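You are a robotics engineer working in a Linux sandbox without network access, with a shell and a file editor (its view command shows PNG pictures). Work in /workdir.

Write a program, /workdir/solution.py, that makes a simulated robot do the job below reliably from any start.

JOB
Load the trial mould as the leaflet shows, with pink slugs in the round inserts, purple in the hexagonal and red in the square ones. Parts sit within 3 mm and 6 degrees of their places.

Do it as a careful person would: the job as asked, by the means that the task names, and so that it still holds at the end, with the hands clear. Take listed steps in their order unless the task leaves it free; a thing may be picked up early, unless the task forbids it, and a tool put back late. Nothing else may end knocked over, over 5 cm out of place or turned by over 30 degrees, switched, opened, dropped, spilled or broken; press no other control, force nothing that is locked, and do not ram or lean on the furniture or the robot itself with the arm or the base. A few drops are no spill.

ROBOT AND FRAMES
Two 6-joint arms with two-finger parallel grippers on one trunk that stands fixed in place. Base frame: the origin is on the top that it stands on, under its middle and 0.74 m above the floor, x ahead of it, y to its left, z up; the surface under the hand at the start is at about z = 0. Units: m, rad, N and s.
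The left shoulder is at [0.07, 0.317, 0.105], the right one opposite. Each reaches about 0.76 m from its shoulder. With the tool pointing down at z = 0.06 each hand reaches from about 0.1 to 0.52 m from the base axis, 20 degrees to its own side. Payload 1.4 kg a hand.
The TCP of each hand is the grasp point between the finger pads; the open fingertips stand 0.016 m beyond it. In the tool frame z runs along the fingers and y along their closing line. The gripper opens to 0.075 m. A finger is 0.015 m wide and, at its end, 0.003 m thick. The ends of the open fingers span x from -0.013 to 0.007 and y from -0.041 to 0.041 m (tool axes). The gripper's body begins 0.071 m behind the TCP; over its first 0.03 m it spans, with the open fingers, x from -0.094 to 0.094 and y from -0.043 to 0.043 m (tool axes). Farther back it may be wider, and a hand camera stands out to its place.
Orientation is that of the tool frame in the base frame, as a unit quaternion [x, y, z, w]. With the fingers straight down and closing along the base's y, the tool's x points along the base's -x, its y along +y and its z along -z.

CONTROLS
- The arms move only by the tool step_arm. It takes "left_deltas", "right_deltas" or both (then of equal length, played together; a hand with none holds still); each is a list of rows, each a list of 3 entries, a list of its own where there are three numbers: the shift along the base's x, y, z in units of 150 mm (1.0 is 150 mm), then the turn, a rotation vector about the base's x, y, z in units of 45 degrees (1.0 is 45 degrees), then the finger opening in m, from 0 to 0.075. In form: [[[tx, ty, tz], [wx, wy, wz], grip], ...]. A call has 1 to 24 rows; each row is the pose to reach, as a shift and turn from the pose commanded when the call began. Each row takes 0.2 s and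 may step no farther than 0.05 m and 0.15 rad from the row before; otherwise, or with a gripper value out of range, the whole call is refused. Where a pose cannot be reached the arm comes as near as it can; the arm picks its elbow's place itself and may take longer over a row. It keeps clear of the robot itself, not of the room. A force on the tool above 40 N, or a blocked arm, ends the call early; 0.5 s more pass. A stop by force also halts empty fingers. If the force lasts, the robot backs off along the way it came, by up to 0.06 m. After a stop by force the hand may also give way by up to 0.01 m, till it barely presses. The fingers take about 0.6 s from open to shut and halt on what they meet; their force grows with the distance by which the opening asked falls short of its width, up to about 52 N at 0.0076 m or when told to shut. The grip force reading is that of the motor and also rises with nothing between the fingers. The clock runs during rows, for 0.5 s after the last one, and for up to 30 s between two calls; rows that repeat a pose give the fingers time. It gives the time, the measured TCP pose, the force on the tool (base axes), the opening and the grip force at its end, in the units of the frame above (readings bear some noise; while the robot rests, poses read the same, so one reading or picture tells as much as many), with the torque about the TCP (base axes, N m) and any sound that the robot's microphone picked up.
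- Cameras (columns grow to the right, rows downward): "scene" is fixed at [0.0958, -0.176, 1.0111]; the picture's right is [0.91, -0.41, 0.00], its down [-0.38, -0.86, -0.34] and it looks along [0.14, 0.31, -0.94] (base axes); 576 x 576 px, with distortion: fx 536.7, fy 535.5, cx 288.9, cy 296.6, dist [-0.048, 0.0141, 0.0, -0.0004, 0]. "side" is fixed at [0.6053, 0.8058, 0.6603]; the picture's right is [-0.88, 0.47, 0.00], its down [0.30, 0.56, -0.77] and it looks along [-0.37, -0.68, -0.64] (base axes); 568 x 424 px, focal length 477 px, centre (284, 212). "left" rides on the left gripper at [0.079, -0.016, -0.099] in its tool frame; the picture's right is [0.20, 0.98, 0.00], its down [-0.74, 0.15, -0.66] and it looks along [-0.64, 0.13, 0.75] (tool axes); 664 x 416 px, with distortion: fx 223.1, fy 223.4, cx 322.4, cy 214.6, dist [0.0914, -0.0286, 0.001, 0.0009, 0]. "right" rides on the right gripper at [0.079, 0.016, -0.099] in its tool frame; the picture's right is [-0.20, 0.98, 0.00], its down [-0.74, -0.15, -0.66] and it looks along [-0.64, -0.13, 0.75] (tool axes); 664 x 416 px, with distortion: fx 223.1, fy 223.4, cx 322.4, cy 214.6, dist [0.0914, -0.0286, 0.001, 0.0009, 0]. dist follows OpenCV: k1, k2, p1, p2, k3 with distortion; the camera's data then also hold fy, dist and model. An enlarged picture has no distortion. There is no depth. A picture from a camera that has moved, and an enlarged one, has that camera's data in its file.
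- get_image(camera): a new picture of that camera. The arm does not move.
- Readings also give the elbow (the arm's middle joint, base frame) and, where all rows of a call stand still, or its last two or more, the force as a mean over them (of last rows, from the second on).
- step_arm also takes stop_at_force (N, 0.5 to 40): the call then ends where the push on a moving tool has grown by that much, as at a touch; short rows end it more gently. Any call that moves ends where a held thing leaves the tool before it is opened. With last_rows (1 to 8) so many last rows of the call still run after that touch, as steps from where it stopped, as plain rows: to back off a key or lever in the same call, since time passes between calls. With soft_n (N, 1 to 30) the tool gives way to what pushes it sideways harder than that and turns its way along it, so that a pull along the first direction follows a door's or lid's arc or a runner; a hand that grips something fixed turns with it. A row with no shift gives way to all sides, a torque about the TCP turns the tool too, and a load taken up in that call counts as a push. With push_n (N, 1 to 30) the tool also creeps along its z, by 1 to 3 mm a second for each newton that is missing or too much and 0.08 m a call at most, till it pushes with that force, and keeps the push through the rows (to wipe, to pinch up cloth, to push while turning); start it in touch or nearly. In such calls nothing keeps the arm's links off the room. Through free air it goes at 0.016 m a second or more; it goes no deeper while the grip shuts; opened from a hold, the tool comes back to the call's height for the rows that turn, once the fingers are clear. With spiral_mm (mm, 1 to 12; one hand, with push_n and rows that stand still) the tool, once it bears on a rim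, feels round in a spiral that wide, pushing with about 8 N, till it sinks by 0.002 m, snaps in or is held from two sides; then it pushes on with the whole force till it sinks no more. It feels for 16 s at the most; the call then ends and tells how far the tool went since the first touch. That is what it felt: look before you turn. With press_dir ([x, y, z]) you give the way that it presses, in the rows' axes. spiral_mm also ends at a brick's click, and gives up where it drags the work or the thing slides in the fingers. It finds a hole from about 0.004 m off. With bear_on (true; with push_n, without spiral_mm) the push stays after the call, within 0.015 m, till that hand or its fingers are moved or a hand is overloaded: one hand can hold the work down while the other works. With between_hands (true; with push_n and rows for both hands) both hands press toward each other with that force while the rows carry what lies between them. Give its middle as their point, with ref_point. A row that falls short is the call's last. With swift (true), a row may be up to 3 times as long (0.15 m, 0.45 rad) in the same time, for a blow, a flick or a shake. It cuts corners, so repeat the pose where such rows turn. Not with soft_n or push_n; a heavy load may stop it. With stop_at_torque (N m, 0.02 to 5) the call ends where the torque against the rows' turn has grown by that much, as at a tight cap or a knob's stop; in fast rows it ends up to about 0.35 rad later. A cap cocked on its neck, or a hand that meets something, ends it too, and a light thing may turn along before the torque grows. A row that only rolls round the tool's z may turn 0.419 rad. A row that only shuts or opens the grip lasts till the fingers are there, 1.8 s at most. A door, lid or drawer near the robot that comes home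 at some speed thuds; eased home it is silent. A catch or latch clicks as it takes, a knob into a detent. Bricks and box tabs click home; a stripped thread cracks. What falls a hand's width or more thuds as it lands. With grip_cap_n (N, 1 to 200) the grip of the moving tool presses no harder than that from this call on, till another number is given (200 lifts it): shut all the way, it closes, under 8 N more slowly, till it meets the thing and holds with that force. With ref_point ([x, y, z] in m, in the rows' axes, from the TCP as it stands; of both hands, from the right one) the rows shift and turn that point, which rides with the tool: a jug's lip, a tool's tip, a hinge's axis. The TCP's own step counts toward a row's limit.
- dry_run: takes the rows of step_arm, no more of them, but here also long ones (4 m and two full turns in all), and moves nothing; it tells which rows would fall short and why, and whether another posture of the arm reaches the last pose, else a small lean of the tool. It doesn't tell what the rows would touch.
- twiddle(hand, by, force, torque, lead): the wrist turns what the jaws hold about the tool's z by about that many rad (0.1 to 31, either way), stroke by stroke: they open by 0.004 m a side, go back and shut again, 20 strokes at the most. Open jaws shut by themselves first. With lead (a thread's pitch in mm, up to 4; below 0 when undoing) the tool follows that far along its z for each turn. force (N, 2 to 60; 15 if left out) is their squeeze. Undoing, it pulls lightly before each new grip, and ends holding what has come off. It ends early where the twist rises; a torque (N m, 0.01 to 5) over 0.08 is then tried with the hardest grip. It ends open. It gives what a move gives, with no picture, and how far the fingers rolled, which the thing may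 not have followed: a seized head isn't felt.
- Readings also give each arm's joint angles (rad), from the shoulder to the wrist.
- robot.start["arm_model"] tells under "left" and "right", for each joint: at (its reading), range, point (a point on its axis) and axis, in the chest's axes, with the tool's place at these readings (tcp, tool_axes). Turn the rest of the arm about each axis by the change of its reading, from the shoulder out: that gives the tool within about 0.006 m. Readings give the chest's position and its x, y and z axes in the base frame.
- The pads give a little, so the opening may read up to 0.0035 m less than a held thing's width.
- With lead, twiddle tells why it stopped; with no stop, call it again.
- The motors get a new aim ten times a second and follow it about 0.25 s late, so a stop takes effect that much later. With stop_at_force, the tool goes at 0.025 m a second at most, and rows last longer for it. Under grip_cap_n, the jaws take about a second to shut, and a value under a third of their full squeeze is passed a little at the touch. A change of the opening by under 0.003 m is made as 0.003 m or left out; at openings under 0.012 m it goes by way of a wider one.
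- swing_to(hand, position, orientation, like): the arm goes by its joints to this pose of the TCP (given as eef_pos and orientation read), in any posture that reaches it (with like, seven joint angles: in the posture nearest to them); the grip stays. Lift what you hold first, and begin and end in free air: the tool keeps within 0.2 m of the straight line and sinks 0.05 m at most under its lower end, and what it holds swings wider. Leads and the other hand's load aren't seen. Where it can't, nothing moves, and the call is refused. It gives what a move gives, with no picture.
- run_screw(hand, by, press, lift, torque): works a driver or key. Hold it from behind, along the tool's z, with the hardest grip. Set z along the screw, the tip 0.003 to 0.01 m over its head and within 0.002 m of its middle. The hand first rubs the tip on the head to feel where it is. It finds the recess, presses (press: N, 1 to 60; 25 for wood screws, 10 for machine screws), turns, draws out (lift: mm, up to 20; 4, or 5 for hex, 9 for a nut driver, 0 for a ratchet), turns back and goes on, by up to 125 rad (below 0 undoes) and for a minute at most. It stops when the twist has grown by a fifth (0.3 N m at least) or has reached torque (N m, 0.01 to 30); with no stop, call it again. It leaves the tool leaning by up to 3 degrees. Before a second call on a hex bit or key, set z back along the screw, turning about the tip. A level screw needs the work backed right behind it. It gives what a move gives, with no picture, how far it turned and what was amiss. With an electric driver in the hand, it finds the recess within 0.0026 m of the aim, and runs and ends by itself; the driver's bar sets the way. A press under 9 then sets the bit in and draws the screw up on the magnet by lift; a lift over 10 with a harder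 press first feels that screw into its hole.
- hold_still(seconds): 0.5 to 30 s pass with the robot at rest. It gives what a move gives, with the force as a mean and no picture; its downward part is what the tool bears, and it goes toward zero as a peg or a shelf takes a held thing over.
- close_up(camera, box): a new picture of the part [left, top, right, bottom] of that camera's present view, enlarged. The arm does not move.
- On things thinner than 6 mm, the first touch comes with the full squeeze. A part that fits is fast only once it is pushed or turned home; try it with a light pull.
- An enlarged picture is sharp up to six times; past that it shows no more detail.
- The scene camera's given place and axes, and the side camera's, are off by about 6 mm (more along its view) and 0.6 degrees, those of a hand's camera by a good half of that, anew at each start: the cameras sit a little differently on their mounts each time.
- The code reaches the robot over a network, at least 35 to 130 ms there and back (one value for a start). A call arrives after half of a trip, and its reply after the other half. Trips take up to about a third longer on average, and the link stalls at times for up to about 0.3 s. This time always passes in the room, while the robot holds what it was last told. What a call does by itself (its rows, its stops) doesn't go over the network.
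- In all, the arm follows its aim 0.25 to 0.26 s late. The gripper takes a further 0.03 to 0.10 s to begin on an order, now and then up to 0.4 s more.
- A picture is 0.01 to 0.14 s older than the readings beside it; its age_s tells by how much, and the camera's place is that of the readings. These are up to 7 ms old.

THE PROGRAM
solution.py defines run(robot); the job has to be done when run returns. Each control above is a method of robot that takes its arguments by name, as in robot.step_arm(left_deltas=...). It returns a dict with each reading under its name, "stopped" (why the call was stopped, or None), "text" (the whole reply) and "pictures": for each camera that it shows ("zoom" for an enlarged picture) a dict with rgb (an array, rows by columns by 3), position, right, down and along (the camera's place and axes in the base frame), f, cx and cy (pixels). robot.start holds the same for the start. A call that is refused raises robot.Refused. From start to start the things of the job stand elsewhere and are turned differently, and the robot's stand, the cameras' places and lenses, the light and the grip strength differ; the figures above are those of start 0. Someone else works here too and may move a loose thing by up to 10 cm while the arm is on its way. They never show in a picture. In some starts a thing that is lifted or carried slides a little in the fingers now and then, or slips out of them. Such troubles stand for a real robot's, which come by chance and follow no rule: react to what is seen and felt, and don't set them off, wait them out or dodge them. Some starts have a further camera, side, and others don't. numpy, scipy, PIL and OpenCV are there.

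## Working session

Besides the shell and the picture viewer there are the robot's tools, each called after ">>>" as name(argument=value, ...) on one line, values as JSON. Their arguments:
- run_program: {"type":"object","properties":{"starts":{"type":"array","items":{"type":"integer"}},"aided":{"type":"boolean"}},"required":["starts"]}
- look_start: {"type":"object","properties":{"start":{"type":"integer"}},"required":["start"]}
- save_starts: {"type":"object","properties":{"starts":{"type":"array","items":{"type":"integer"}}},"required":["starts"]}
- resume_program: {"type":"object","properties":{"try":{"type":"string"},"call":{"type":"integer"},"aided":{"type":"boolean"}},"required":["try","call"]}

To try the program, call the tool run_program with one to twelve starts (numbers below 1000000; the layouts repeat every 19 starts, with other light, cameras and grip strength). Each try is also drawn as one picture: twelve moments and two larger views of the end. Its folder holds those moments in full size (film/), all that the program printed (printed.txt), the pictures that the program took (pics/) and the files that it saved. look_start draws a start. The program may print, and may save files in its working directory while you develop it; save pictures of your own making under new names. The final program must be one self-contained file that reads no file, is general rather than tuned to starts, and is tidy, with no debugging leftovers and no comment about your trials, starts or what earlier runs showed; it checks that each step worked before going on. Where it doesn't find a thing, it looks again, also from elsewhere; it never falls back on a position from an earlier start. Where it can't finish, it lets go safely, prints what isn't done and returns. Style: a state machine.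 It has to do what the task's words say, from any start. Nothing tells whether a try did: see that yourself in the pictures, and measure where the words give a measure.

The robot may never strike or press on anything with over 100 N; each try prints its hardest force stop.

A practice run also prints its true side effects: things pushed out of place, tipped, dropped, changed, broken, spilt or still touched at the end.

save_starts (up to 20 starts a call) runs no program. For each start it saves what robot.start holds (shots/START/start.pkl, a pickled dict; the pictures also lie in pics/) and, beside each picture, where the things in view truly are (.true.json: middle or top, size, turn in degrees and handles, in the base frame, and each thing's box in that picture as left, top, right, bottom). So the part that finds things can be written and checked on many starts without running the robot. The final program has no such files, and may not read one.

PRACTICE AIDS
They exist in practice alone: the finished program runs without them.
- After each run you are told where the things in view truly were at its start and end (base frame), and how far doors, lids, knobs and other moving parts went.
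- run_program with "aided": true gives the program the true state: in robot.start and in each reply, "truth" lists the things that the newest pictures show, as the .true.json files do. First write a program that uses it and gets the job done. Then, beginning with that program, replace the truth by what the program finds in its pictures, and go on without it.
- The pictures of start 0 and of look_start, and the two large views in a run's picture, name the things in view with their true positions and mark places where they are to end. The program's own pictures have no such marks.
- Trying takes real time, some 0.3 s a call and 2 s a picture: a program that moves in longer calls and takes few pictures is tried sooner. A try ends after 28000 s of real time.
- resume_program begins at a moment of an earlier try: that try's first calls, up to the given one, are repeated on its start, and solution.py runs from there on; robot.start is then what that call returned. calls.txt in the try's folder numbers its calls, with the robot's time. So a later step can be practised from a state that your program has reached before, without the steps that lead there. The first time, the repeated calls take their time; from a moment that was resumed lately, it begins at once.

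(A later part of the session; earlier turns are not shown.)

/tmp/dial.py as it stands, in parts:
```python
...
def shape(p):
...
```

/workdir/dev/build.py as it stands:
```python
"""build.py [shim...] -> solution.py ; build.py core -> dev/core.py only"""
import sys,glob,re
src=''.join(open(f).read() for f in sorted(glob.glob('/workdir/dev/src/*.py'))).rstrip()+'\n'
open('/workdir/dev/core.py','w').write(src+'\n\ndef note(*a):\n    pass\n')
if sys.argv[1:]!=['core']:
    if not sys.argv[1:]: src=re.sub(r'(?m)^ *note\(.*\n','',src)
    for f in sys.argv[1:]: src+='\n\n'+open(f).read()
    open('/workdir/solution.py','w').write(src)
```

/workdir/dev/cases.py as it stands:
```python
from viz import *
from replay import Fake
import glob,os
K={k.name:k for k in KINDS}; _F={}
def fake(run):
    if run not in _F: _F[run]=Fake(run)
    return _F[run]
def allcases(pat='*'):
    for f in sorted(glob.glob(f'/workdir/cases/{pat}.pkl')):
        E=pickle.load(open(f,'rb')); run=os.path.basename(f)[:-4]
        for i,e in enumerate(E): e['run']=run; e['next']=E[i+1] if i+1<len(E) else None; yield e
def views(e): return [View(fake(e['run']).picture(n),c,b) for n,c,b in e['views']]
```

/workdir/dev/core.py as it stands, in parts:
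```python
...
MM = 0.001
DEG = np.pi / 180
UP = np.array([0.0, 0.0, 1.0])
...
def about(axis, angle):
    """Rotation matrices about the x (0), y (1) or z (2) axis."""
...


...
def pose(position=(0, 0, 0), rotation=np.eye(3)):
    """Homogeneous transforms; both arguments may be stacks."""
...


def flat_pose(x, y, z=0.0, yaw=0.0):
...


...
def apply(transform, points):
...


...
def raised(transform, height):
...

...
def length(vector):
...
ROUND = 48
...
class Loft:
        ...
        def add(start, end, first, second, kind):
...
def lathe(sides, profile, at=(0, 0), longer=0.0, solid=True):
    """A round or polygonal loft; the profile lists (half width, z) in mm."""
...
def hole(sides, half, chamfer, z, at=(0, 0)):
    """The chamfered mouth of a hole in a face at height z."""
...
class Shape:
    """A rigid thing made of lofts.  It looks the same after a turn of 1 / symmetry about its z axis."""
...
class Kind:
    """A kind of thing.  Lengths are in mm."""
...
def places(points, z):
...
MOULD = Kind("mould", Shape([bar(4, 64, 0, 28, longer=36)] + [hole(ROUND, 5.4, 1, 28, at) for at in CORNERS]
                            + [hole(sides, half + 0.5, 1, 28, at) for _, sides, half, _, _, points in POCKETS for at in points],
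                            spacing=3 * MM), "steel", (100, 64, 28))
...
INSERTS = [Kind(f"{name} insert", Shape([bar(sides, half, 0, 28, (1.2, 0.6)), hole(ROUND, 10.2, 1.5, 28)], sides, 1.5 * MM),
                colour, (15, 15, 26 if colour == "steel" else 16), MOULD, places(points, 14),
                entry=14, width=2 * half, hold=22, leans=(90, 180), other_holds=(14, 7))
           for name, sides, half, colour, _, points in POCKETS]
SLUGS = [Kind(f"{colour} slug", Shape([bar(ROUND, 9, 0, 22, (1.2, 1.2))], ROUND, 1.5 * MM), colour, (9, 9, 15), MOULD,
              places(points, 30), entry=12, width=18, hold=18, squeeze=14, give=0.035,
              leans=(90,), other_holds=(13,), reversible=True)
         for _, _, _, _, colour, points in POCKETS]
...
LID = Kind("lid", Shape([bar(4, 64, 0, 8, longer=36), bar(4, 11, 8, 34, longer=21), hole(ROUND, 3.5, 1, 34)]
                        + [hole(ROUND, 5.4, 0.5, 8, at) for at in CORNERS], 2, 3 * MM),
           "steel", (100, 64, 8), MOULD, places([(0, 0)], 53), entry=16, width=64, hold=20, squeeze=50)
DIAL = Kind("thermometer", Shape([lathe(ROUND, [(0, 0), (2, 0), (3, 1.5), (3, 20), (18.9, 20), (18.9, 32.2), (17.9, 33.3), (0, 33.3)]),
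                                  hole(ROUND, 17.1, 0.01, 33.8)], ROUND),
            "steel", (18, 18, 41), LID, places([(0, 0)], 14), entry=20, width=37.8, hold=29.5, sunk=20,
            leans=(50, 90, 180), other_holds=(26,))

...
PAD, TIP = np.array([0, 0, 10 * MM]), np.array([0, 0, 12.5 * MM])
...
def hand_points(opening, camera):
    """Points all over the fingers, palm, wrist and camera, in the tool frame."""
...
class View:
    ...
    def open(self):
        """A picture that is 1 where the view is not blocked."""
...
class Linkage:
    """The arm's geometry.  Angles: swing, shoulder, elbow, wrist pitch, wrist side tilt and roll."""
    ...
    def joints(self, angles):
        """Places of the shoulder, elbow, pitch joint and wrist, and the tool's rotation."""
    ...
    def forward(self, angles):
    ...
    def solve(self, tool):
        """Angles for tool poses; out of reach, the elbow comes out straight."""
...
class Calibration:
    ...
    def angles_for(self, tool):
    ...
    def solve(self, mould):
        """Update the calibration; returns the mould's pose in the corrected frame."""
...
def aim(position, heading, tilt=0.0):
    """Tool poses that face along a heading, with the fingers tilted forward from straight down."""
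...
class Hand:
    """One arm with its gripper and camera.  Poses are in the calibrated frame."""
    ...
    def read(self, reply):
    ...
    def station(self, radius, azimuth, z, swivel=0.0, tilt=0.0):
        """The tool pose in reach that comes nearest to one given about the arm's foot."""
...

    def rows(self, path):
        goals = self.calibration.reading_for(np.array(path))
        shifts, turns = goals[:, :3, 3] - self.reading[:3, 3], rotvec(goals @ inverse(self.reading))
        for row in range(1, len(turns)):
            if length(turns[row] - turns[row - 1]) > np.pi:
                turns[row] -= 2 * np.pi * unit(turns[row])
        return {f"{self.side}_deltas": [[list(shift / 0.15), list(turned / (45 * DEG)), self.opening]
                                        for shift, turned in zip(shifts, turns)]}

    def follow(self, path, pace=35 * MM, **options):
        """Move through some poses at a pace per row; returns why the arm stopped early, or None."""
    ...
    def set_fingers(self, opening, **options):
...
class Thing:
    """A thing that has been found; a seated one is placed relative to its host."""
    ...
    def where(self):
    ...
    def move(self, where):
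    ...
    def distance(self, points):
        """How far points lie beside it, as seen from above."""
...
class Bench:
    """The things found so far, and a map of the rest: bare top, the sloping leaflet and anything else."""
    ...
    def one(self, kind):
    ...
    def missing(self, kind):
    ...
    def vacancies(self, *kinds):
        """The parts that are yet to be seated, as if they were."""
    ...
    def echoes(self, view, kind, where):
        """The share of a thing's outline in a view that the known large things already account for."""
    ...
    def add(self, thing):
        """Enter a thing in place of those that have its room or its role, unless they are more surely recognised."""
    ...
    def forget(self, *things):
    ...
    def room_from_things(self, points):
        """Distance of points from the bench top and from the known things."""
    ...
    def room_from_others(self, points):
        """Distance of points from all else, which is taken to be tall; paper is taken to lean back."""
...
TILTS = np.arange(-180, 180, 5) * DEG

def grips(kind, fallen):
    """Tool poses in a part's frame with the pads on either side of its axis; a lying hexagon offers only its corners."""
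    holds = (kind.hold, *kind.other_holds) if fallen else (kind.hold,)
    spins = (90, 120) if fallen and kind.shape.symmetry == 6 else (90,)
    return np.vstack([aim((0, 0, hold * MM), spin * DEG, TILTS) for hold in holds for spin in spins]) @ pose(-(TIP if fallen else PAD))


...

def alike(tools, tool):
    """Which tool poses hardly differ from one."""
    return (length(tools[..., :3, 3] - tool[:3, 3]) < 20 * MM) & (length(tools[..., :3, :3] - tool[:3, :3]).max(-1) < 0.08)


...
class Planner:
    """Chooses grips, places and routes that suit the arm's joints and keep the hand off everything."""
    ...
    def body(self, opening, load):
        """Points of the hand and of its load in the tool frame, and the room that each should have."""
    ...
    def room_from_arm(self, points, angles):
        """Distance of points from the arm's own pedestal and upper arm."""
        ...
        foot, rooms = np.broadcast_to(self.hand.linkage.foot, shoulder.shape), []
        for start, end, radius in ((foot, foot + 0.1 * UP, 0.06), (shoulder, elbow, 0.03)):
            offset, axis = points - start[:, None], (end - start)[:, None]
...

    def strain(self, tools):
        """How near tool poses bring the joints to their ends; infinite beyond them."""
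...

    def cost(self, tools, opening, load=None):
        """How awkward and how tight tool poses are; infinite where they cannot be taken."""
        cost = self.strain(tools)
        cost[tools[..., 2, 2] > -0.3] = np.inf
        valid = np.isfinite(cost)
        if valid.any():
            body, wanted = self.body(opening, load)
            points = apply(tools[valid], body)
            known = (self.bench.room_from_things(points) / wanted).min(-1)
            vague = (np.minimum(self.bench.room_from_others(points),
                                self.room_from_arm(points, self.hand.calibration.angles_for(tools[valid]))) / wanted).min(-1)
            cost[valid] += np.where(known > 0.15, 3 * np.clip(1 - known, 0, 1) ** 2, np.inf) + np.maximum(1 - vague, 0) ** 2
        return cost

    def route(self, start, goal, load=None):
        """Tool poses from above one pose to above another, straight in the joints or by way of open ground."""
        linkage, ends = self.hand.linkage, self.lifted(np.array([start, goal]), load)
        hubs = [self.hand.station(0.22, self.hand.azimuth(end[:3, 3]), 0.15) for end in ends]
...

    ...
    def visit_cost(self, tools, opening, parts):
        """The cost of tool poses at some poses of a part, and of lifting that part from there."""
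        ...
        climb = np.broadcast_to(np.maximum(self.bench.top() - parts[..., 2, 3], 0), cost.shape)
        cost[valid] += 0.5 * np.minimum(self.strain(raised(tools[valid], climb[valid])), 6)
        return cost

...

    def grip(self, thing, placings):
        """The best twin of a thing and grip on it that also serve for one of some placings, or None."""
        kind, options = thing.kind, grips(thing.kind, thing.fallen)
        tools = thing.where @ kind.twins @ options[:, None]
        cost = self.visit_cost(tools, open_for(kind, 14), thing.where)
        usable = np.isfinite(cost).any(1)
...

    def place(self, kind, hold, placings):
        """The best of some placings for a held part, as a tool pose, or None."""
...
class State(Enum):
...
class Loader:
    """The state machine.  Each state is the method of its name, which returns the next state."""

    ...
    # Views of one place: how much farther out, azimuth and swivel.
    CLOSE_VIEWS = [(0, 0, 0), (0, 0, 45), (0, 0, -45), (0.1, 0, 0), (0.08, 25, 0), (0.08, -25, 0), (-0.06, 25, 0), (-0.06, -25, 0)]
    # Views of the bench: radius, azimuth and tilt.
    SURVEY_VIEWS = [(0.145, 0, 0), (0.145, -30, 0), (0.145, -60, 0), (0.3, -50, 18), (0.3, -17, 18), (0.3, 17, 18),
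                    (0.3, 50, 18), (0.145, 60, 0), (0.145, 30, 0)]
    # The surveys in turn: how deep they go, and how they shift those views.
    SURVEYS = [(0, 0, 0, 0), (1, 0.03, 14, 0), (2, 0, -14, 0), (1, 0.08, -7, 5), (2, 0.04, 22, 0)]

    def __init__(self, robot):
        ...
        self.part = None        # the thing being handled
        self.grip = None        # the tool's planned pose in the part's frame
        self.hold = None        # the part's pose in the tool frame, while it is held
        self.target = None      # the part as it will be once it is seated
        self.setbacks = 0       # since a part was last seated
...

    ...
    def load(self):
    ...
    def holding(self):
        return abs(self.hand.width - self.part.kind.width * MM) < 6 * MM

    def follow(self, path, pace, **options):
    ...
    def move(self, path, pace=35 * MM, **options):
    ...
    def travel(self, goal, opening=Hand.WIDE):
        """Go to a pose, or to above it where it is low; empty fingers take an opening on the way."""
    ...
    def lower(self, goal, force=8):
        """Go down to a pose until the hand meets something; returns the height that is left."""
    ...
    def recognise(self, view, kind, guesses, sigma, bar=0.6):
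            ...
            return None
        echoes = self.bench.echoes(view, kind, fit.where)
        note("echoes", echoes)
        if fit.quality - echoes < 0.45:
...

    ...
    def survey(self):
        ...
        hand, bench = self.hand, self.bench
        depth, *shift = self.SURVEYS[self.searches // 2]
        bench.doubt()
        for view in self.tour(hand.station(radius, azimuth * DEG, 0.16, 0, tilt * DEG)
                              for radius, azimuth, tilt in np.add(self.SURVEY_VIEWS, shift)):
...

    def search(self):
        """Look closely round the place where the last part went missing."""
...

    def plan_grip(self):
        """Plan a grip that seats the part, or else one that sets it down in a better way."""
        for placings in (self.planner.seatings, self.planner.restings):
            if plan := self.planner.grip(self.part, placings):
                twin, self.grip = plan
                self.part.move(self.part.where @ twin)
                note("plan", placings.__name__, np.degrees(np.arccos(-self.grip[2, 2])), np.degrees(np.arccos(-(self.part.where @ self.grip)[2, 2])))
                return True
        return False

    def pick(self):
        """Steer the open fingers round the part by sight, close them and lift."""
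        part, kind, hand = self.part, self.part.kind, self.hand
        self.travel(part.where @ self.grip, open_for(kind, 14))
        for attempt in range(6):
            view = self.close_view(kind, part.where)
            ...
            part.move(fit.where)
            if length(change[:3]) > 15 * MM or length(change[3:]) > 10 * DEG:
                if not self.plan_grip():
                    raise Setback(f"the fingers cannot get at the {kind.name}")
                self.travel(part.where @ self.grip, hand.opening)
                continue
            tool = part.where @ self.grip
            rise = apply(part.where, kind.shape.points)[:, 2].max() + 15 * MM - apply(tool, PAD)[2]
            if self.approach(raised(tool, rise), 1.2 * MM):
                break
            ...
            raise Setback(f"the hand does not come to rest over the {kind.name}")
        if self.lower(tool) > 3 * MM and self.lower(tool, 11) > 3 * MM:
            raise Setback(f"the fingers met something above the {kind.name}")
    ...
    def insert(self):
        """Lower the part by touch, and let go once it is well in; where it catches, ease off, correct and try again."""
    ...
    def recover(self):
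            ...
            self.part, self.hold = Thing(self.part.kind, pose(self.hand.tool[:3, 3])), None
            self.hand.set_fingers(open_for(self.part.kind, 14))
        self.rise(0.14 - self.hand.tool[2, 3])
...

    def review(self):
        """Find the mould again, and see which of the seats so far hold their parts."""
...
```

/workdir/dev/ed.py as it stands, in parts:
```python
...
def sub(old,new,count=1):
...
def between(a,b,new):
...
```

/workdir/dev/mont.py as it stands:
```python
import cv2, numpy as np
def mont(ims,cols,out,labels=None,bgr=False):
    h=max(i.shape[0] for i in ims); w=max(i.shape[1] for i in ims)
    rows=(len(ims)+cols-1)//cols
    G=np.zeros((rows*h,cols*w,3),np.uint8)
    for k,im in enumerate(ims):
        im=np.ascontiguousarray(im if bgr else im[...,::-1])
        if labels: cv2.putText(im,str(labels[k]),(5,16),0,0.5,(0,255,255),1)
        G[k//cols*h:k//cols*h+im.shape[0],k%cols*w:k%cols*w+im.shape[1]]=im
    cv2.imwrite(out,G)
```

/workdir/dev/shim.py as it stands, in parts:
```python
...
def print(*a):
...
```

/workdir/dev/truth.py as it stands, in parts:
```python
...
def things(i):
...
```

View /workdir/pics/tmp.png

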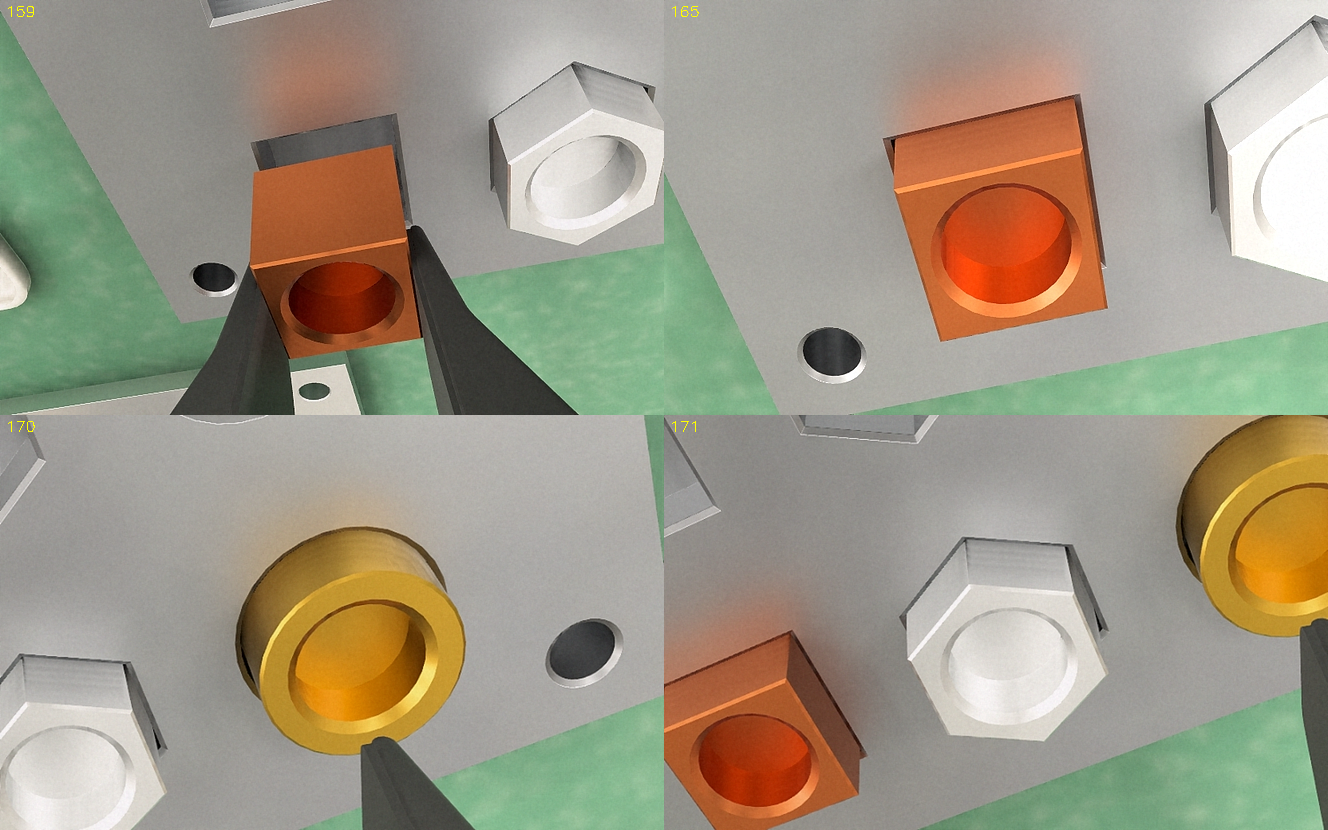

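```bash
cd /workdir; cat > dev/exp3.py <<'E'
def note(*a): pass
def run(robot):
    import pickle,time
    hand=Hand(robot,'right'); L=hand.linkage; rng=np.random.default_rng(int(robot.start['pictures']['scene']['f']*1000)); out=[]; t0=time.time()
    hand.follow([raised(hand.tool,0.04)])
    hand.opening=0.04
    hand.follow([hand.station(0.24,0,0.16)])
    a0=L.solve(hand.reading)
    while len(out)<330 and time.time()-t0<420:
        az=rng.uniform(-70,70)*DEG
        T=flat_pose(*L.foot,az)@aim((rng.uniform(0.04,0.15),0,rng.choice([0.03,0.03,0.06,0.1,0.14,0.18])),rng.uniform(-130,130)*DEG,rng.normal(0,18)*DEG)@pose(rotation=about(0,rng.normal(0,15)*DEG))
        a=L.solve(T)
        if (a<L.LOW).any() or (a>L.HIGH).any() or length(L.forward(a)[:3,3]-T[:3,3])>1e-3: continue
        A=a0+(a-a0)*(np.linspace(0,1,25)[1:,None]**0.6)
        try: txt=robot.dry_run(**hand.rows(L.forward(A)))['text']
        except robot.Refused as e: txt='REF '+str(e)
        out.append((A,txt))
    pickle.dump((out,robot.start['arm_model'],robot.start['chest position']),open('map.pkl','wb')); print(len(out),time.time()-t0)
E
python dev/build.py dev/exp3.py
```

```text
(no output)
```

>>> run_program(starts=[1,2], aided=true)

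```text
start 1: the program ran to its end; ended at 25 s after 333 calls; force stops 0; side effects: none; picture: runs/017_start1/film.png
truly, at the start (base frame, m): mould base middle [0.245, -0.332, 0.014], turned -92.0 degrees; round insert middle [0.25, -0.136, 0.014], turned -75.0 degrees; silicone slug middle [0.104, -0.648, 0.015], turned -91.0 degrees; hexagonal insert middle [0.168, -0.084, 0.014], turned -62.0 degrees; round insert middle [0.268, -0.028, 0.014], turned -100.0 degrees; silicone slug middle [0.155, -0.595, 0.015], turned -91.0 degrees; silicone slug middle [0.107, -0.54, 0.015], turned -91.0 degrees; square insert middle [0.135, -0.236, 0.014], turned -73.0 degrees; silicone slug middle [0.154, -0.649, 0.015], turned -91.0 degrees; square insert middle [0.13, -0.158, 0.014], turned -122.0 degrees; silicone slug middle [0.105, -0.594, 0.015], turned -91.0 degrees; guide pin middle [0.418, -0.101, 0.041], turned -94.0 degrees; hexagonal insert middle [0.248, -0.188, 0.014], turned -93.0 degrees; guide pin middle [0.415, -0.148, 0.041], turned -94.0 degrees; guide pin middle [0.411, -0.196, 0.041], turned -94.0 degrees; guide pin middle [0.408, -0.244, 0.041], turned -94.0 degrees
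truly, at the end (base frame, m): mould base middle [0.245, -0.332, 0.014], turned -92.0 degrees; round insert middle [0.25, -0.136, 0.014], turned -75.0 degrees; silicone slug middle [0.104, -0.648, 0.015], turned -91.0 degrees; hexagonal insert middle [0.168, -0.084, 0.014], turned -62.0 degrees; round insert middle [0.268, -0.028, 0.014], turned -100.0 degrees; silicone slug middle [0.155, -0.595, 0.015], turned -91.0 degrees; silicone slug middle [0.107, -0.54, 0.015], turned -91.0 degrees; square insert middle [0.135, -0.236, 0.014], turned -73.0 degrees; silicone slug middle [0.154, -0.649, 0.015], turned -91.0 degrees; square insert middle [0.13, -0.158, 0.014], turned -122.0 degrees; silicone slug middle [0.105, -0.594, 0.015], turned -91.0 degrees; guide pin middle [0.418, -0.101, 0.041], turned -94.0 degrees; hexagonal insert middle [0.248, -0.188, 0.014], turned -93.0 degrees; guide pin middle [0.415, -0.148, 0.041], turned -94.0 degrees; guide pin middle [0.411, -0.196, 0.041], turned -94.0 degrees; guide pin middle [0.408, -0.244, 0.041], turned -94.0 degrees
330 53.036327838897705

start 2: the program ran to its end; ended at 39 s after 333 calls; force stops 0; side effects: none; picture: runs/017_start2/film.png
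truly, at the start (base frame, m): mould base middle [0.224, -0.355, 0.014], turned -94.0 degrees; round insert middle [0.211, -0.136, 0.014], turned -92.0 degrees; silicone slug middle [0.16, -0.642, 0.015], turned -96.0 degrees; hexagonal insert middle [0.169, -0.016, 0.014], turned -53.0 degrees; round insert middle [0.29, -0.044, 0.014], turned -113.0 degrees; silicone slug middle [0.215, -0.593, 0.015], turned -96.0 degrees; silicone slug middle [0.171, -0.534, 0.015], turned -96.0 degrees; square insert middle [0.274, -0.109, 0.014], turned -103.0 degrees; silicone slug middle [0.21, -0.647, 0.015], turned -96.0 degrees; square insert middle [0.147, -0.134, 0.014], turned -74.0 degrees; silicone slug middle [0.166, -0.588, 0.015], turned -96.0 degrees; guide pin middle [0.38, -0.139, 0.041], turned -68.0 degrees; hexagonal insert middle [0.27, -0.212, 0.014], turned -108.0 degrees; guide pin middle [0.397, -0.183, 0.041], turned -68.0 degrees; guide pin middle [0.415, -0.228, 0.041], turned -68.0 degrees; guide pin middle [0.433, -0.273, 0.041], turned -68.0 degrees
truly, at the end (base frame, m): mould base middle [0.224, -0.355, 0.014], turned -94.0 degrees; round insert middle [0.211, -0.136, 0.014], turned -92.0 degrees; silicone slug middle [0.16, -0.642, 0.015], turned -96.0 degrees; hexagonal insert middle [0.169, -0.016, 0.014], turned -53.0 degrees; round insert middle [0.29, -0.044, 0.014], turned -113.0 degrees; silicone slug middle [0.215, -0.593, 0.015], turned -96.0 degrees; silicone slug middle [0.171, -0.534, 0.015], turned -96.0 degrees; square insert middle [0.274, -0.109, 0.014], turned -103.0 degrees; silicone slug middle [0.21, -0.647, 0.015], turned -96.0 degrees; square insert middle [0.147, -0.134, 0.014], turned -74.0 degrees; silicone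 slug middle [0.166, -0.588, 0.015], turned -96.0 degrees; guide pin middle [0.38, -0.139, 0.041], turned -68.0 degrees; hexagonal insert middle [0.27, -0.212, 0.014], turned -108.0 degrees; guide pin middle [0.397, -0.183, 0.041], turned -68.0 degrees; guide pin middle [0.415, -0.228, 0.041], turned -68.0 degrees; guide pin middle [0.433, -0.273, 0.041], turned -68.0 degrees
330 57.31841540336609
```

```bash
cd /workdir; cat > /tmp/map.py <<'E'
import sys,re; sys.path.insert(0,'/workdir/dev')
from viz import *
import collections
good,bad=[],[]; why=collections.Counter()
for r in ('017_start1','017_start2'):
    out,model,chest=pickle.load(open(f'/workdir/runs/{r}/map.pkl','rb')); L=Linkage(model['right'],chest)
    for A,t in out:
        if 'every row' in t: good+= [A[-1],A[-4]]; why['ok']+=1; continue
        m=re.search(r'\(row (\d+): ([^;]*);',t)
        if not m: why[t[:50]]+=1; continue
        k=int(m[1]); why[m[2]]+=1
        if 'body' in m[2]:
            bad.append(A[k-1])
            if k>1: good.append(A[k-2])
good,bad=np.array(good),np.array(bad)
if __name__=='__main__':
    print(why,len(good),len(bad))
    class H: linkage=L
    P=Planner(H,None); cam=np.array([79,16,-99])*MM; body=hand_points(0.04,cam)
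    for name,A in (('good',good),('bad',bad)):
        pts=apply(L.forward(A),body); room=P.room_from_arm(pts,A); r=room.min(1)
        print(name,np.percentile(r,[0,2,10,25,50,75,90,98,100])*1000)
        if name=='bad':
            print(collections.Counter(tuple((body[k]*1000).round().astype(int).tolist()) for k in room.argmin(1)).most_common(12))
E
python /tmp/map.py
```

```text
Counter({"the arm would meet the robot's body": 416, 'ok': 244}) 904 416
good [-17.73 -10.58  -2.94   4.77  12.15  30.1   44.63  58.44  79.59]
bad [-18.93 -15.95 -10.81  -5.34   0.38   4.47   8.15  25.69  37.65]
[((97, 36, -85), 95), ((97, -4, -85), 88), ((5, 46, -55), 33), ((6, -23, 16), 25), ((5, -41, -42), 22), ((5, -46, -55), 18), ((6, -32, -20), 13), ((6, 32, -20), 12), ((6, -36, -30), 12), ((5, 41, -42), 11), ((-41, -43, -71), 8), ((6, 23, 16), 8)]
```

```bash
cd /workdir; cat > /tmp/map2.py <<'E'
__name__='x'; exec(open('/tmp/map.py').read())
from scipy.optimize import minimize
A=np.vstack([good,bad]); y=np.r_[np.ones(len(good)),-np.ones(len(bad))]
T=L.forward(A); (sh,el,pj,wr),_=L.joints(A); cam=np.array([79,16,-99])*MM; base=hand_points(0.04,cam)
foot=np.broadcast_to(L.foot,sh.shape)
def seg(points,a,b):
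    o,ax=points-a[:,None],(b-a)[:,None]; s=np.clip((o*ax).sum(-1)/(ax*ax).sum(-1),0,1); return length(o-s[...,None]*ax)
def room(p,extra,parts=False):
    body=base
    if extra: body=np.vstack([base,np.array([(x,s*p[3],z) for x in (p[4],-40,-80) for s in (-1,1) for z in (p[5],-100)]+[(p[6],16+s*p[8],p[7]) for s in (-1,0,1)])*MM])
    pts=apply(T,body)
    a=seg(pts,foot,foot+p[1]*MM*UP).min(1)-p[0]*MM; b=seg(pts,sh,el).min(1)-p[2]*MM
    return (a/MM,b/MM) if parts else np.minimum(a,b)/MM
for extra in (0,1):
    f=lambda p: np.minimum(np.logaddexp(0,-y*room(p,extra)/2),4).mean()
    r=minimize(f,[60,100,30,50,5,-60,97,-90,20][:9 if extra else 3],method='Powell',options=dict(xtol=0.01,ftol=1e-3))
    R=room(r.x,extra); print(r.x,r.fun,'good',np.percentile(R[y>0],[0,2,10,25]),'bad',np.percentile(R[y<0],[50,75,90,95,98,100]))
    k=np.where((y<0)&(R>8))[0]; print(np.c_[A[k],T[k,:3,3]*100,R[k]][:14])
E
python /tmp/map2.py
```

```text
[67.95 90.31 23.55] 0.5146884763925972 good [-22.29  -9.32  -1.86   2.56] bad [-2.01  1.45  5.69  8.42 17.85 30.74]
[[  1.8   -0.06   2.48   1.07  -0.37   0.69  12.03 -17.82   2.98  26.49]
 [  0.88  -0.12   2.32   1.33  -0.14  -0.35  12.36 -23.47   6.39  10.91]
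 [ -0.21  -0.07   2.4    1.22  -0.18   0.38  13.93 -36.37   4.37   8.57]
 [ -1.22   0.23   2.25   1.27   0.08  -0.24  11.84 -39.2    3.44  19.37]
 [  1.53  -0.15   2.38   1.2   -0.18   0.47  11.33 -19.28   5.05  22.98]
 [ -1.55  -0.31   2.64   0.99   0.49  -0.71  16.51 -38.79   3.24  10.99]
 [ -1.2   -0.2    2.33   1.32   0.15  -0.14  12.24 -37.59   7.16  11.58]
 [  1.37  -0.31   2.49   1.18   0.01   1.67  12.58 -18.32   2.98  30.74]
 [  1.42  -0.24   2.47   1.11  -0.11   0.83  12.6  -19.8    3.3   17.85]
 [  0.72  -0.08   2.33   1.43  -0.53   0.15  17.97 -31.5    9.98   8.37]
 [  1.19   0.01   2.31   1.33  -0.27  -1.3   10.65 -19.67   3.81  17.85]
 [ -1.27  -0.16   2.31   1.31  -0.02  -0.67  11.48 -39.59   6.39  17.5 ]
 [  0.65  -0.29   2.32   1.16   0.01   0.13  17.1  -22.07   6.56  10.12]
 [  1.33  -0.02   2.34   1.39   0.     1.44  12.59 -21.19   4.69  15.36]]
[ 67.23  89.25  20.66  48.37   5.71 -60.57 108.4  -92.46   8.43] 0.4386725947672632 good [-21.09  -7.88  -1.04   2.78] bad [-1.73  0.29  3.83  9.37 18.56 29.48]
[[  1.08  -0.46   2.38   1.37  -0.4    0.25  16.21 -26.69   9.99  10.88]
 [  1.8   -0.06   2.48   1.07  -0.37   0.69  12.03 -17.82   2.98  26.17]
 [  0.88  -0.12   2.32   1.33  -0.14  -0.35  12.36 -23.47   6.39  11.64]
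 [ -0.21  -0.07   2.4    1.22  -0.18   0.38  13.93 -36.37   4.37   9.3 ]
 [ -1.22   0.23   2.25   1.27   0.08  -0.24  11.84 -39.2    3.44  20.1 ]
 [  1.53  -0.15   2.38   1.2   -0.18   0.47  11.33 -19.28   5.05  24.53]
 [ -1.55  -0.31   2.64   0.99   0.49  -0.71  16.51 -38.79   3.24   8.76]
 [ -1.2   -0.2    2.33   1.32   0.15  -0.14  12.24 -37.59   7.16  12.3 ]
 [  0.53  -0.12   2.39   1.26  -0.26   0.3   16.44 -30.38   5.76   9.57]
 [  1.37  -0.31   2.49   1.18   0.01   1.67  12.58 -18.32   2.98  23.45]
 [  1.42  -0.24   2.47   1.11  -0.11   0.83  12.6  -19.8    3.3   18.01]
 [  0.72  -0.08   2.33   1.43  -0.53   0.15  17.97 -31.5    9.98  11.25]
 [  1.19   0.01   2.31   1.33  -0.27  -1.3   10.65 -19.67   3.81  18.58]
 [ -1.27  -0.16   2.31   1.31  -0.02  -0.67  11.48 -39.59   6.39  18.22]]
```

```bash
cd /workdir; cat dev/ed.py; cat /tmp/smoke.py; cat dev/mkinj.py; cp -r dev/src dev/src_016; cat > /tmp/e6.py <<'E'
import sys; sys.path.insert(0,'/workdir/dev')
from ed import *
sub('''Shape([lathe(ROUND, [(0, 0), (2, 0), (3, 1.5), (3, 20), (18.9, 20), (18.9, 32.2), (17.9, 33.3), (0, 33.3)]),
                                  hole(ROUND, 17.1, 0.01, 33.8)], ROUND),
            "steel", (18, 18, 41), LID, places([(0, 0)], 14), entry=20, width=37.8, hold=29.5, sunk=20,
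            leans=(50, 90, 180), other_holds=(26,))''','''Shape([lathe(ROUND, DIAL_PROFILE), hole(ROUND, 17.1, 0.01, 34.5)], ROUND),
            "steel", (18, 18, 42), LID, places([(0, 0)], 14), entry=20, width=37.8, hold=29.5, sunk=20,
            leans=(50, 90, 180), other_holds=(27,))''')
sub('''DIAL = Kind("thermometer"''','''DIAL_PROFILE = [(0, 0), (2, 0), (3, 2.2), (3, 20), (17.95, 20), (18.95, 21), (18.95, 33), (17.95, 34), (0, 34)]
DIAL = Kind("thermometer"''')
sub('''        echoes = self.bench.echoes(view, kind, fit.where)
''','''        echoes = 0 if kind in SLUGS else self.bench.echoes(view, kind, fit.where)
''')
sub('''self.lower(tool, 11) > 3 * MM''','''self.lower(tool, 11) > 6 * MM''')
# skewed grips
between('def grips(kind, fallen):','def alike(','''def grips(kind, fallen, skew):
    """Tool poses in a part's frame with the pads on either side of its axis, or skewed towards its ends."""
    holds = kind.other_holds[:1] if skew else (kind.hold, *kind.other_holds) if fallen else (kind.hold,)
    spins = (90, 120) if fallen and kind.shape.symmetry == 6 else (90,)     # a lying hexagon offers its corners
    tools = [pose((0, 0, hold * MM), about(1, angle * DEG)) @ aim((0, 0, 0), spin * DEG, TILTS)
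             for hold in holds for spin in spins for angle in {skew, -skew}]
    return np.vstack(tools) @ pose(-(TIP if fallen else PAD))


def open_for(kind, extra, skew=0):
    """The opening that leaves some mm more than a part needs."""
    span = kind.width * MM * np.cos(skew * DEG) + kind.shape.height * np.sin(skew * DEG)
    return min(span + extra * MM, Hand.WIDE)


''')
sub('''    def grip(self, thing, placings):''','''    def grip(self, thing, placings, skew):''')
sub('''grips(thing.kind, thing.fallen)''','''grips(thing.kind, thing.fallen, skew)''')
sub('''self.visit_cost(tools, open_for(kind, 14), thing.where)''','''self.visit_cost(tools, open_for(kind, 14, skew), thing.where)''')
sub('''((foot, foot + 0.1 * UP, 0.06), (shoulder, elbow, 0.03))''','''((foot, foot + 0.09 * UP, 0.067), (shoulder, elbow, 0.024))''')
between('    def strain(self, tools):','    def route(','''    def cost(self, tools, opening, load=None):
        """How near tool poses bring the joints to their ends and the hand to anything; infinite where too near."""
        angles = self.hand.calibration.angles_for(tools)
        play = np.minimum(angles - Linkage.LOW, Linkage.HIGH - angles)
        cost = 0.6 * (np.clip(1 - play / 0.3, 0, 1) ** 2).sum(-1) + angles[..., 4:] ** 2 @ (0.3, 0.05)
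        valid = (play.min(-1) > -1e-4) & (tools[..., 2, 2] < -0.3)
        if valid.any():
            body, wanted = self.body(opening, load)
            points = apply(tools[valid], body)
            known = (self.bench.room_from_things(points) / wanted).min(-1)
            vague = (self.bench.room_from_others(points) / wanted).min(-1)
            own = self.room_from_arm(points, angles[valid]).min(-1) / (18 * MM)
            tight = np.maximum(1 - np.stack([known, vague, own], -1), 0) ** 2 @ (3, 1, 2)
            cost[valid] += np.where((known > 0.15) & (own > -0.5), tight, np.inf)
        return np.where(valid, cost, np.inf)

''')
sub('''0.5 * np.minimum(self.strain(raised(tools[valid], climb[valid])), 6)''','''0.5 * np.minimum(self.cost(raised(tools[valid], climb[valid]), opening), 6)''')
sub('''        self.grip = None        # the tool's planned pose in the part's frame
''','''        self.grip = None        # the tool's planned pose in the part's frame
        self.skew = 0           # of that grip, in degrees
''')
sub('''        return abs(self.hand.width - self.part.kind.width * MM) < 6 * MM''','''        return open_for(self.part.kind, -6) < self.hand.width < open_for(self.part.kind, 6, self.skew)''')
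between('    def plan_grip(self):','    def pick(self):','''    def plan_grip(self):
        """Plan a grip that seats the part, or else one that sets it down in a better way or place."""
        planner, skews = self.planner, (0,) if self.part.kind.large else (0, 25, 90, 50)
        for placings, self.skew in [(planner.seatings, 0), *((planner.restings, skew) for skew in skews)]:
            if plan := planner.grip(self.part, placings, self.skew):
                twin, self.grip = plan
                self.part.move(self.part.where @ twin)
                note("plan", placings.__name__, self.skew, np.degrees(np.arccos(-self.grip[2, 2])), np.degrees(np.arccos(-(self.part.where @ self.grip)[2, 2])))
                return True
        return False

''')
sub('''        self.travel(part.where @ self.grip, open_for(kind, 14))
''','''        self.travel(part.where @ self.grip, open_for(kind, 14, self.skew))
''')
sub('''            if length(change[:3]) > 15 * MM or length(change[3:]) > 10 * DEG:
''','''            tool = part.where @ self.grip
            if length(change[:3]) > 15 * MM or length(change[3:]) > 10 * DEG or not self.hand.reaches(tool):
''')
sub('''                self.travel(part.where @ self.grip, hand.opening)
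                continue
            tool = part.where @ self.grip
''','''                self.travel(part.where @ self.grip, open_for(kind, 14, self.skew))
                continue
''')
sub('''    def rows(self, path):''','''    def reaches(self, tool):
        angles = self.calibration.angles_for(tool)
        return np.abs(np.clip(angles, Linkage.LOW, Linkage.HIGH) - angles).max() < 0.3 * DEG

    def rows(self, path):''')
sub('''self.hand.set_fingers(open_for(self.part.kind, 14))''','''self.hand.set_fingers(open_for(self.part.kind, 14, self.skew))''')
# views of the foot
sub('''    CLOSE_VIEWS = [(0, 0, 0), (0, 0, 45), (0, 0, -45), (0.1, 0, 0), (0.08, 25, 0), (0.08, -25, 0), (-0.06, 25, 0), (-0.06, -25, 0)]''',
'''    CLOSE_VIEWS = [(0, 0, 0), (0, 0, 45), (0, 0, -45), (0.1, 0, 0), (0.08, 25, 0), (0.08, -25, 0),
                   (-0.06, 25, 0), (-0.06, -25, 0), (-0.06, 20, 95), (-0.06, -20, -95)]''')
sub('''    # The surveys in turn: how deep they go, and how they shift those views.
    SURVEYS = [(0, 0, 0, 0), (1, 0.03, 14, 0), (2, 0, -14, 0), (1, 0.08, -7, 5), (2, 0.04, 22, 0)]''','''    # The surveys in turn: how deep they go, their swivel, and how they shift those views.
    SURVEYS = [(0, 0, 0, 0, 0), (1, 0, 0.03, 14, 0), (2, 70, 0, 0, 0), (1, 0, 0.08, -7, 5), (2, -70, 0, 0, 0), (2, 0, 0.04, 22, 0)]''')
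sub('''depth, *shift = self.SURVEYS''','''depth, swivel, *shift = self.SURVEYS''')
sub('''hand.station(radius, azimuth * DEG, 0.16, 0, tilt * DEG)''','''hand.station(radius, azimuth * DEG, 0.16, swivel * DEG, tilt * DEG)''')
E
python /tmp/e6.py; python dev/build.py core
```

```text
import glob
def sub(old,new,count=1):
    hits=[f for f in sorted(glob.glob('/workdir/dev/src/*.py')) if old in open(f).read()]
    assert len(hits)==1,(len(hits),old[:70])
    s=open(hits[0]).read(); assert count==0 or s.count(old)==count,(s.count(old),old[:70])
    open(hits[0],'w').write(s.replace(old,new))
def between(a,b,new):
    hits=[f for f in sorted(glob.glob('/workdir/dev/src/*.py')) if a in open(f).read()]
    assert len(hits)==1,(len(hits),a)
    s=open(hits[0]).read(); i=s.index(a); j=s.index(b,i+len(a))
    open(hits[0],'w').write(s[:i]+new+s[j:])
"""Offline smoke test: serves logged full pictures in order and crops zooms from them."""
import sys,os; sys.path.insert(0,'/workdir/dev')
from replay import *
os.chdir('/tmp')
class F2(Fake):
    def __getattr__(s,name):
        def f(**kw):
            s.log.append(None)
            if name=='dry_run': return dict(text='every row is in reach')
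            if name=='hold_still': return s.start
            if name=='close_up':
                p=s.last; x0,y0,x1,y1=kw['box']; k=664/(x1-x0)
                K=np.array([[p['f'],0,p['cx']-.5],[0,p['fy'],p['cy']-.5],[0,0,1]]); K2=np.array([[p['f']*k,0,(p['cx']-x0)*k-.5],[0,p['f']*k,(p['cy']-y0)*k-.5],[0,0,1]])
                mx,my=cv2.initUndistortRectifyMap(K,np.array(p['dist'],float),None,K2,(664,416),cv2.CV_32FC1)
                q={a:p[a] for a in('position','right','down','along')}; q.update(f=K2[0,0],cx=K2[0,2]+.5,cy=K2[1,2]+.5,rgb=cv2.remap(p['rgb'],mx,my,cv2.INTER_CUBIC))
                return dict(pictures=dict(zoom=q))
            while True:
                s.i+=1
                if s.i>s.upto: raise End
                if s.calls[s.i-1][0]==name: break
            r=s.calls[s.i-1][2]
            if name=='get_image': s.last=s.picture(s.i); r=dict(r,pictures={kw['camera']:s.last})
            return r
        return f
r=F2(sys.argv[1],int(sys.argv[2])); r.i=0; m=module('/workdir/solution.py')
try: m.run(r)
except End: pass
"""mkinj.py COUNTS [plain runs...] -> solution.py with injected drops"""
import sys,os; sys.path.insert(0,'/workdir/dev')
from lg import load
keys=[]
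for r in sys.argv[2:]:
    S=load(r)[1]; keys.append(int(S['pictures']['scene']['cx']*1000+S['pictures']['scene']['f']*7000))
s=open('/workdir/dev/inject.py').read().replace('%PLAIN%',str(keys)).replace('%COUNTS%',sys.argv[1])
open('/tmp/inj.py','w').write(s); os.system('cd /workdir; python dev/build.py dev/shim.py /tmp/inj.py'); print(keys)
```

```bash
cd /workdir; cat > /tmp/near.py <<'E'
import sys,time; sys.path.insert(0,'/workdir/dev')
from cases import *
F=fake('016_start202')
class R:
    start=F.start
    def hold_still(s,**k): return F.start
hand=Hand(R(),'right'); b=Bench(hand.linkage.foot); b.bare[:]=True; P=Planner(hand,b); print(b.foot)
tm=[t for t in F.calls[499][2]['truth'] if 'mould' in t['name']][0]; print(tm['centre'],tm['yaw'])
b.add(Thing(MOULD,flat_pose(*tm['centre'][:2],0,tm['yaw']*DEG)))
for t in b.vacancies(*INSERTS): b.add(t)
for t in b.vacancies(*SLUGS)[:3]+b.vacancies(*SLUGS)[4:]: b.add(t)
def can(path):
    T=np.array(path); body=P.body(0.035,None)[0]
    return P.room_from_arm(apply(T,body),hand.calibration.angles_for(T)).min()>2*MM
hand.can_follow=can; hand.reading=hand.station(0.2,0,0.15)
L=Loader(None); L.hand,L.bench,L.planner=hand,b,P
for x,y in ((0.130,-0.365),(0.135,-0.25),(0.15,-0.33),(0.12,-0.39)):
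  for hd in range(0,180,30):
    L.part=Thing(SLUGS[1],pose((x,y,0.009),about(2,hd*DEG)@about(1,np.pi/2))@pose(-SLUGS[1].shape.middle)); b.things.append(L.part)
    t=time.time(); ok=L.plan_grip(); T=L.part.where@L.grip if ok else None
    print(x,y,'r%.0f'%(length(np.array([x,y,0])-b.foot)*1000),'gap%.0f'%(b.one(MOULD).distance(np.array([x,y,0]))*1000),hd,ok and (L.skew,round(np.degrees(np.arccos(-T[2,2]))),round(P.cost(T[None],open_for(L.part.kind,14,L.skew))[0],1)),'%.1fs'%(time.time()-t),flush=True); b.forget(L.part)
E
python /tmp/near.py
```

```text
[ 0.06 -0.3   0.  ]
[0.228, -0.36, 0.014] -96.0
0.13 -0.365 r96 gap33 0 (90, 10, np.float64(1.5)) 29.5s
0.13 -0.365 r96 gap33 30 (0, 15, np.float64(3.0)) 1.9s
0.13 -0.365 r96 gap33 60 (0, 30, np.float64(1.6)) 0.4s
0.13 -0.365 r96 gap33 90 (0, 15, np.float64(2.0)) 3.4s
0.13 -0.365 r96 gap33 120 (25, 15, np.float64(3.1)) 1.9s
0.13 -0.365 r96 gap33 150 (90, 30, np.float64(2.2)) 24.9s
0.135 -0.25 r90 gap40 0 (0, 16, np.float64(2.5)) 1.7s
0.135 -0.25 r90 gap40 30 (0, 30, np.float64(1.3)) 0.3s
0.135 -0.25 r90 gap40 60 (0, 30, np.float64(2.4)) 0.3s
0.135 -0.25 r90 gap40 90 (0, 16, np.float64(3.1)) 3.2s
0.135 -0.25 r90 gap40 120 (90, 30, np.float64(2.1)) 14.4s
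0.135 -0.25 r90 gap40 150 (0, 15, np.float64(3.3)) 1.4s
0.15 -0.33 r95 gap17 0 False 1.4s
0.15 -0.33 r95 gap17 30 False 1.4s
0.15 -0.33 r95 gap17 60 False 1.4s
0.15 -0.33 r95 gap17 90 False 1.5s
0.15 -0.33 r95 gap17 120 False 1.4s
0.15 -0.33 r95 gap17 150 False 1.4s
0.12 -0.39 r108 gap40 0 (0, 15, np.float64(2.2)) 1.6s
0.12 -0.39 r108 gap40 30 (0, 30, np.float64(2.1)) 0.3s
0.12 -0.39 r108 gap40 60 (0, 30, np.float64(1.0)) 0.3s
0.12 -0.39 r108 gap40 90 (0, 30, np.float64(1.0)) 0.3s
0.12 -0.39 r108 gap40 120 (90, 30, np.float64(2.6)) 25.4s
0.12 -0.39 r108 gap40 150 (90, 15, np.float64(0.1)) 27.3s
```

```bash
cd /workdir; cat > dev/resume.py <<'E'
# dev only: take over a half-loaded mould
_survey=Loader.survey
def survey(self):
    first=not self.charted
    nxt=_survey(self)
    if first:
        before=None
        while self.step is not before and self.step:
            before=self.step; self.review()
        for kind in self.step:
            if self.bench.missing(kind):
                self.part=Thing(kind,pose(self.robot.start[self.hand.side+'_eef_pos']))
    return nxt
Loader.survey=survey
_choose=Loader.choose; _S=[]
def choose(self):
    _S.append(self.step)
    if self.step is not _S[0]: return State.FINISH
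    return _choose(self)
Loader.choose=choose
E
python dev/build.py dev/shim.py dev/resume.py
```

```text
(no output)
```

>>> resume_program(try="016_start202", call=496, aided=true)

```text
start 202: the program ran to its end; ended at 599 s after 0 calls; force stops 0; side effects: none; picture: runs/018_start202/film.png
truly, at the start (base frame, m): mould base middle [0.228, -0.36, 0.014], turned -96.0 degrees; round insert middle [0.164, -0.194, 0.014], turned -72.0 degrees; silicone slug middle [0.175, -0.654, 0.015], turned -96.0 degrees; hexagonal insert middle [0.182, -0.099, 0.014], turned -56.0 degrees; round insert middle [0.272, -0.068, 0.014], turned -77.0 degrees; silicone slug middle [0.231, -0.606, 0.015], turned -96.0 degrees; silicone slug middle [0.187, -0.546, 0.015], turned -96.0 degrees; square insert middle [0.291, -0.125, 0.014], turned -95.0 degrees; silicone slug middle [0.224, -0.659, 0.015], turned -96.0 degrees; square insert middle [0.081, -0.151, 0.014], turned -127.0 degrees; silicone slug middle [0.181, -0.6, 0.015], turned -96.0 degrees; guide pin middle [0.435, -0.017, 0.041], turned -102.0 degrees; hexagonal insert middle [0.356, -0.292, 0.014], turned -63.0 degrees; guide pin middle [0.425, -0.064, 0.041], turned -102.0 degrees; guide pin middle [0.414, -0.111, 0.041], turned -102.0 degrees; guide pin middle [0.404, -0.158, 0.041], turned -102.0 degrees
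truly, at the end (base frame, m): mould base middle [0.228, -0.36, 0.014], turned -96.0 degrees; round insert middle [0.206, -0.308, 0.028], turned -109.0 degrees; silicone slug middle [0.261, -0.313, 0.041], turned -23.0 degrees; hexagonal insert middle [0.2, -0.358, 0.028], turned -156.0 degrees; round insert middle [0.261, -0.314, 0.028], turned -134.0 degrees; silicone slug middle [0.256, -0.364, 0.041], turned -56.0 degrees; silicone slug middle [0.13, -0.365, 0.009], turned -101.0 degrees; square insert middle [0.251, -0.413, 0.028], turned -96.0 degrees; silicone slug middle [0.251, -0.414, 0.041], turned -74.0 degrees; square insert middle [0.195, -0.407, 0.028], turned 174.0 degrees; silicone slug middle [0.195, -0.407, 0.041], turned -59.0 degrees; guide pin middle [0.435, -0.017, 0.041], turned -102.0 degrees; hexagonal insert middle [0.256, -0.364, 0.028], turned -96.0 degrees; guide pin middle [0.425, -0.064, 0.041], turned -102.0 degrees; guide pin middle [0.414, -0.111, 0.041], turned -102.0 degrees; guide pin middle [0.404, -0.158, 0.041], turned -102.0 degrees
0 calls, 325 s, 1 remarks
ader(rec).run()
         ~~~~~~~~~~~~~~~^^
  File "solution.py", line 1281, in run
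    state = getattr(self, state.name.lower())()
  File "solution.py", line 1800, in g
    _L.append('%3d %s %s t=%.0f'%(len(_R[0].log),name.upper(),self.part.kind.name if self.part and name not in('choose','survey','review') else '',time.time()-_T0)); return f(self)
                                                                                                                                                                             ~^^^^^^
  File "solution.py", line 1489, in find_mould
    picture = self.robot.start["pictures"]["scene"]
              ~~~~~~~~~~~~~~~~~~~~~~~~~~~~^^^^^^^^^
KeyError: 'scene'
```

>>> resume_program(try="016_start201", call=497, aided=true)

```text
start 201: the program ran to its end; ended at 633 s after 0 calls; force stops 0; side effects: none; picture: runs/019_start201/film.png
truly, at the start (base frame, m): mould base middle [0.215, -0.36, 0.014], turned -84.0 degrees; round insert middle [0.179, -0.152, 0.014], turned -66.0 degrees; silicone slug middle [0.128, -0.666, 0.015], turned -87.0 degrees; hexagonal insert middle [0.115, -0.047, 0.014], turned -107.0 degrees; round insert middle [0.266, -0.017, 0.014], turned -64.0 degrees; silicone slug middle [0.176, -0.609, 0.015], turned -87.0 degrees; silicone slug middle [0.123, -0.558, 0.015], turned -87.0 degrees; square insert middle [0.273, -0.117, 0.014], turned -90.0 degrees; silicone slug middle [0.178, -0.663, 0.015], turned -87.0 degrees; square insert middle [0.124, -0.118, 0.014], turned -73.0 degrees; silicone slug middle [0.126, -0.612, 0.015], turned -87.0 degrees; guide pin middle [0.394, -0.05, 0.041], turned -103.0 degrees; hexagonal insert middle [0.367, -0.315, 0.014], turned -103.0 degrees; guide pin middle [0.383, -0.097, 0.041], turned -103.0 degrees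; guide pin middle [0.372, -0.144, 0.041], turned -103.0 degrees; guide pin middle [0.362, -0.191, 0.041], turned -103.0 degrees
truly, at the end (base frame, m): mould base middle [0.215, -0.36, 0.014], turned -84.0 degrees; round insert middle [0.182, -0.314, 0.028], turned 76.0 degrees; silicone slug middle [0.236, -0.308, 0.041], turned -51.0 degrees; hexagonal insert middle [0.188, -0.363, 0.028], turned 36.0 degrees; round insert middle [0.237, -0.308, 0.028], turned -137.0 degrees; silicone slug middle [0.242, -0.357, 0.041], turned -50.0 degrees; silicone slug middle [0.122, -0.558, 0.015], turned -87.0 degrees; square insert middle [0.249, -0.407, 0.028], turned -174.0 degrees; silicone slug middle [0.248, -0.407, 0.041], turned -42.0 degrees; square insert middle [0.193, -0.413, 0.028], turned 96.0 degrees; silicone slug middle [0.192, -0.412, 0.041], turned -80.0 degrees; guide pin middle [0.394, -0.05, 0.041], turned -103.0 degrees; hexagonal insert middle [0.243, -0.357, 0.028], turned -144.0 degrees; guide pin middle [0.383, -0.097, 0.041], turned -103.0 degrees; guide pin middle [0.372, -0.144, 0.041], turned -103.0 degrees; guide pin middle [0.362, -0.191, 0.041], turned -103.0 degrees
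0 calls, 314 s, 1 remarks
ader(rec).run()
         ~~~~~~~~~~~~~~~^^
  File "solution.py", line 1281, in run
    state = getattr(self, state.name.lower())()
  File "solution.py", line 1800, in g
    _L.append('%3d %s %s t=%.0f'%(len(_R[0].log),name.upper(),self.part.kind.name if self.part and name not in('choose','survey','review') else '',time.time()-_T0)); return f(self)
                                                                                                                                                                             ~^^^^^^
  File "solution.py", line 1489, in find_mould
    picture = self.robot.start["pictures"]["scene"]
              ~~~~~~~~~~~~~~~~~~~~~~~~~~~~^^^^^^^^^
KeyError: 'scene'
```

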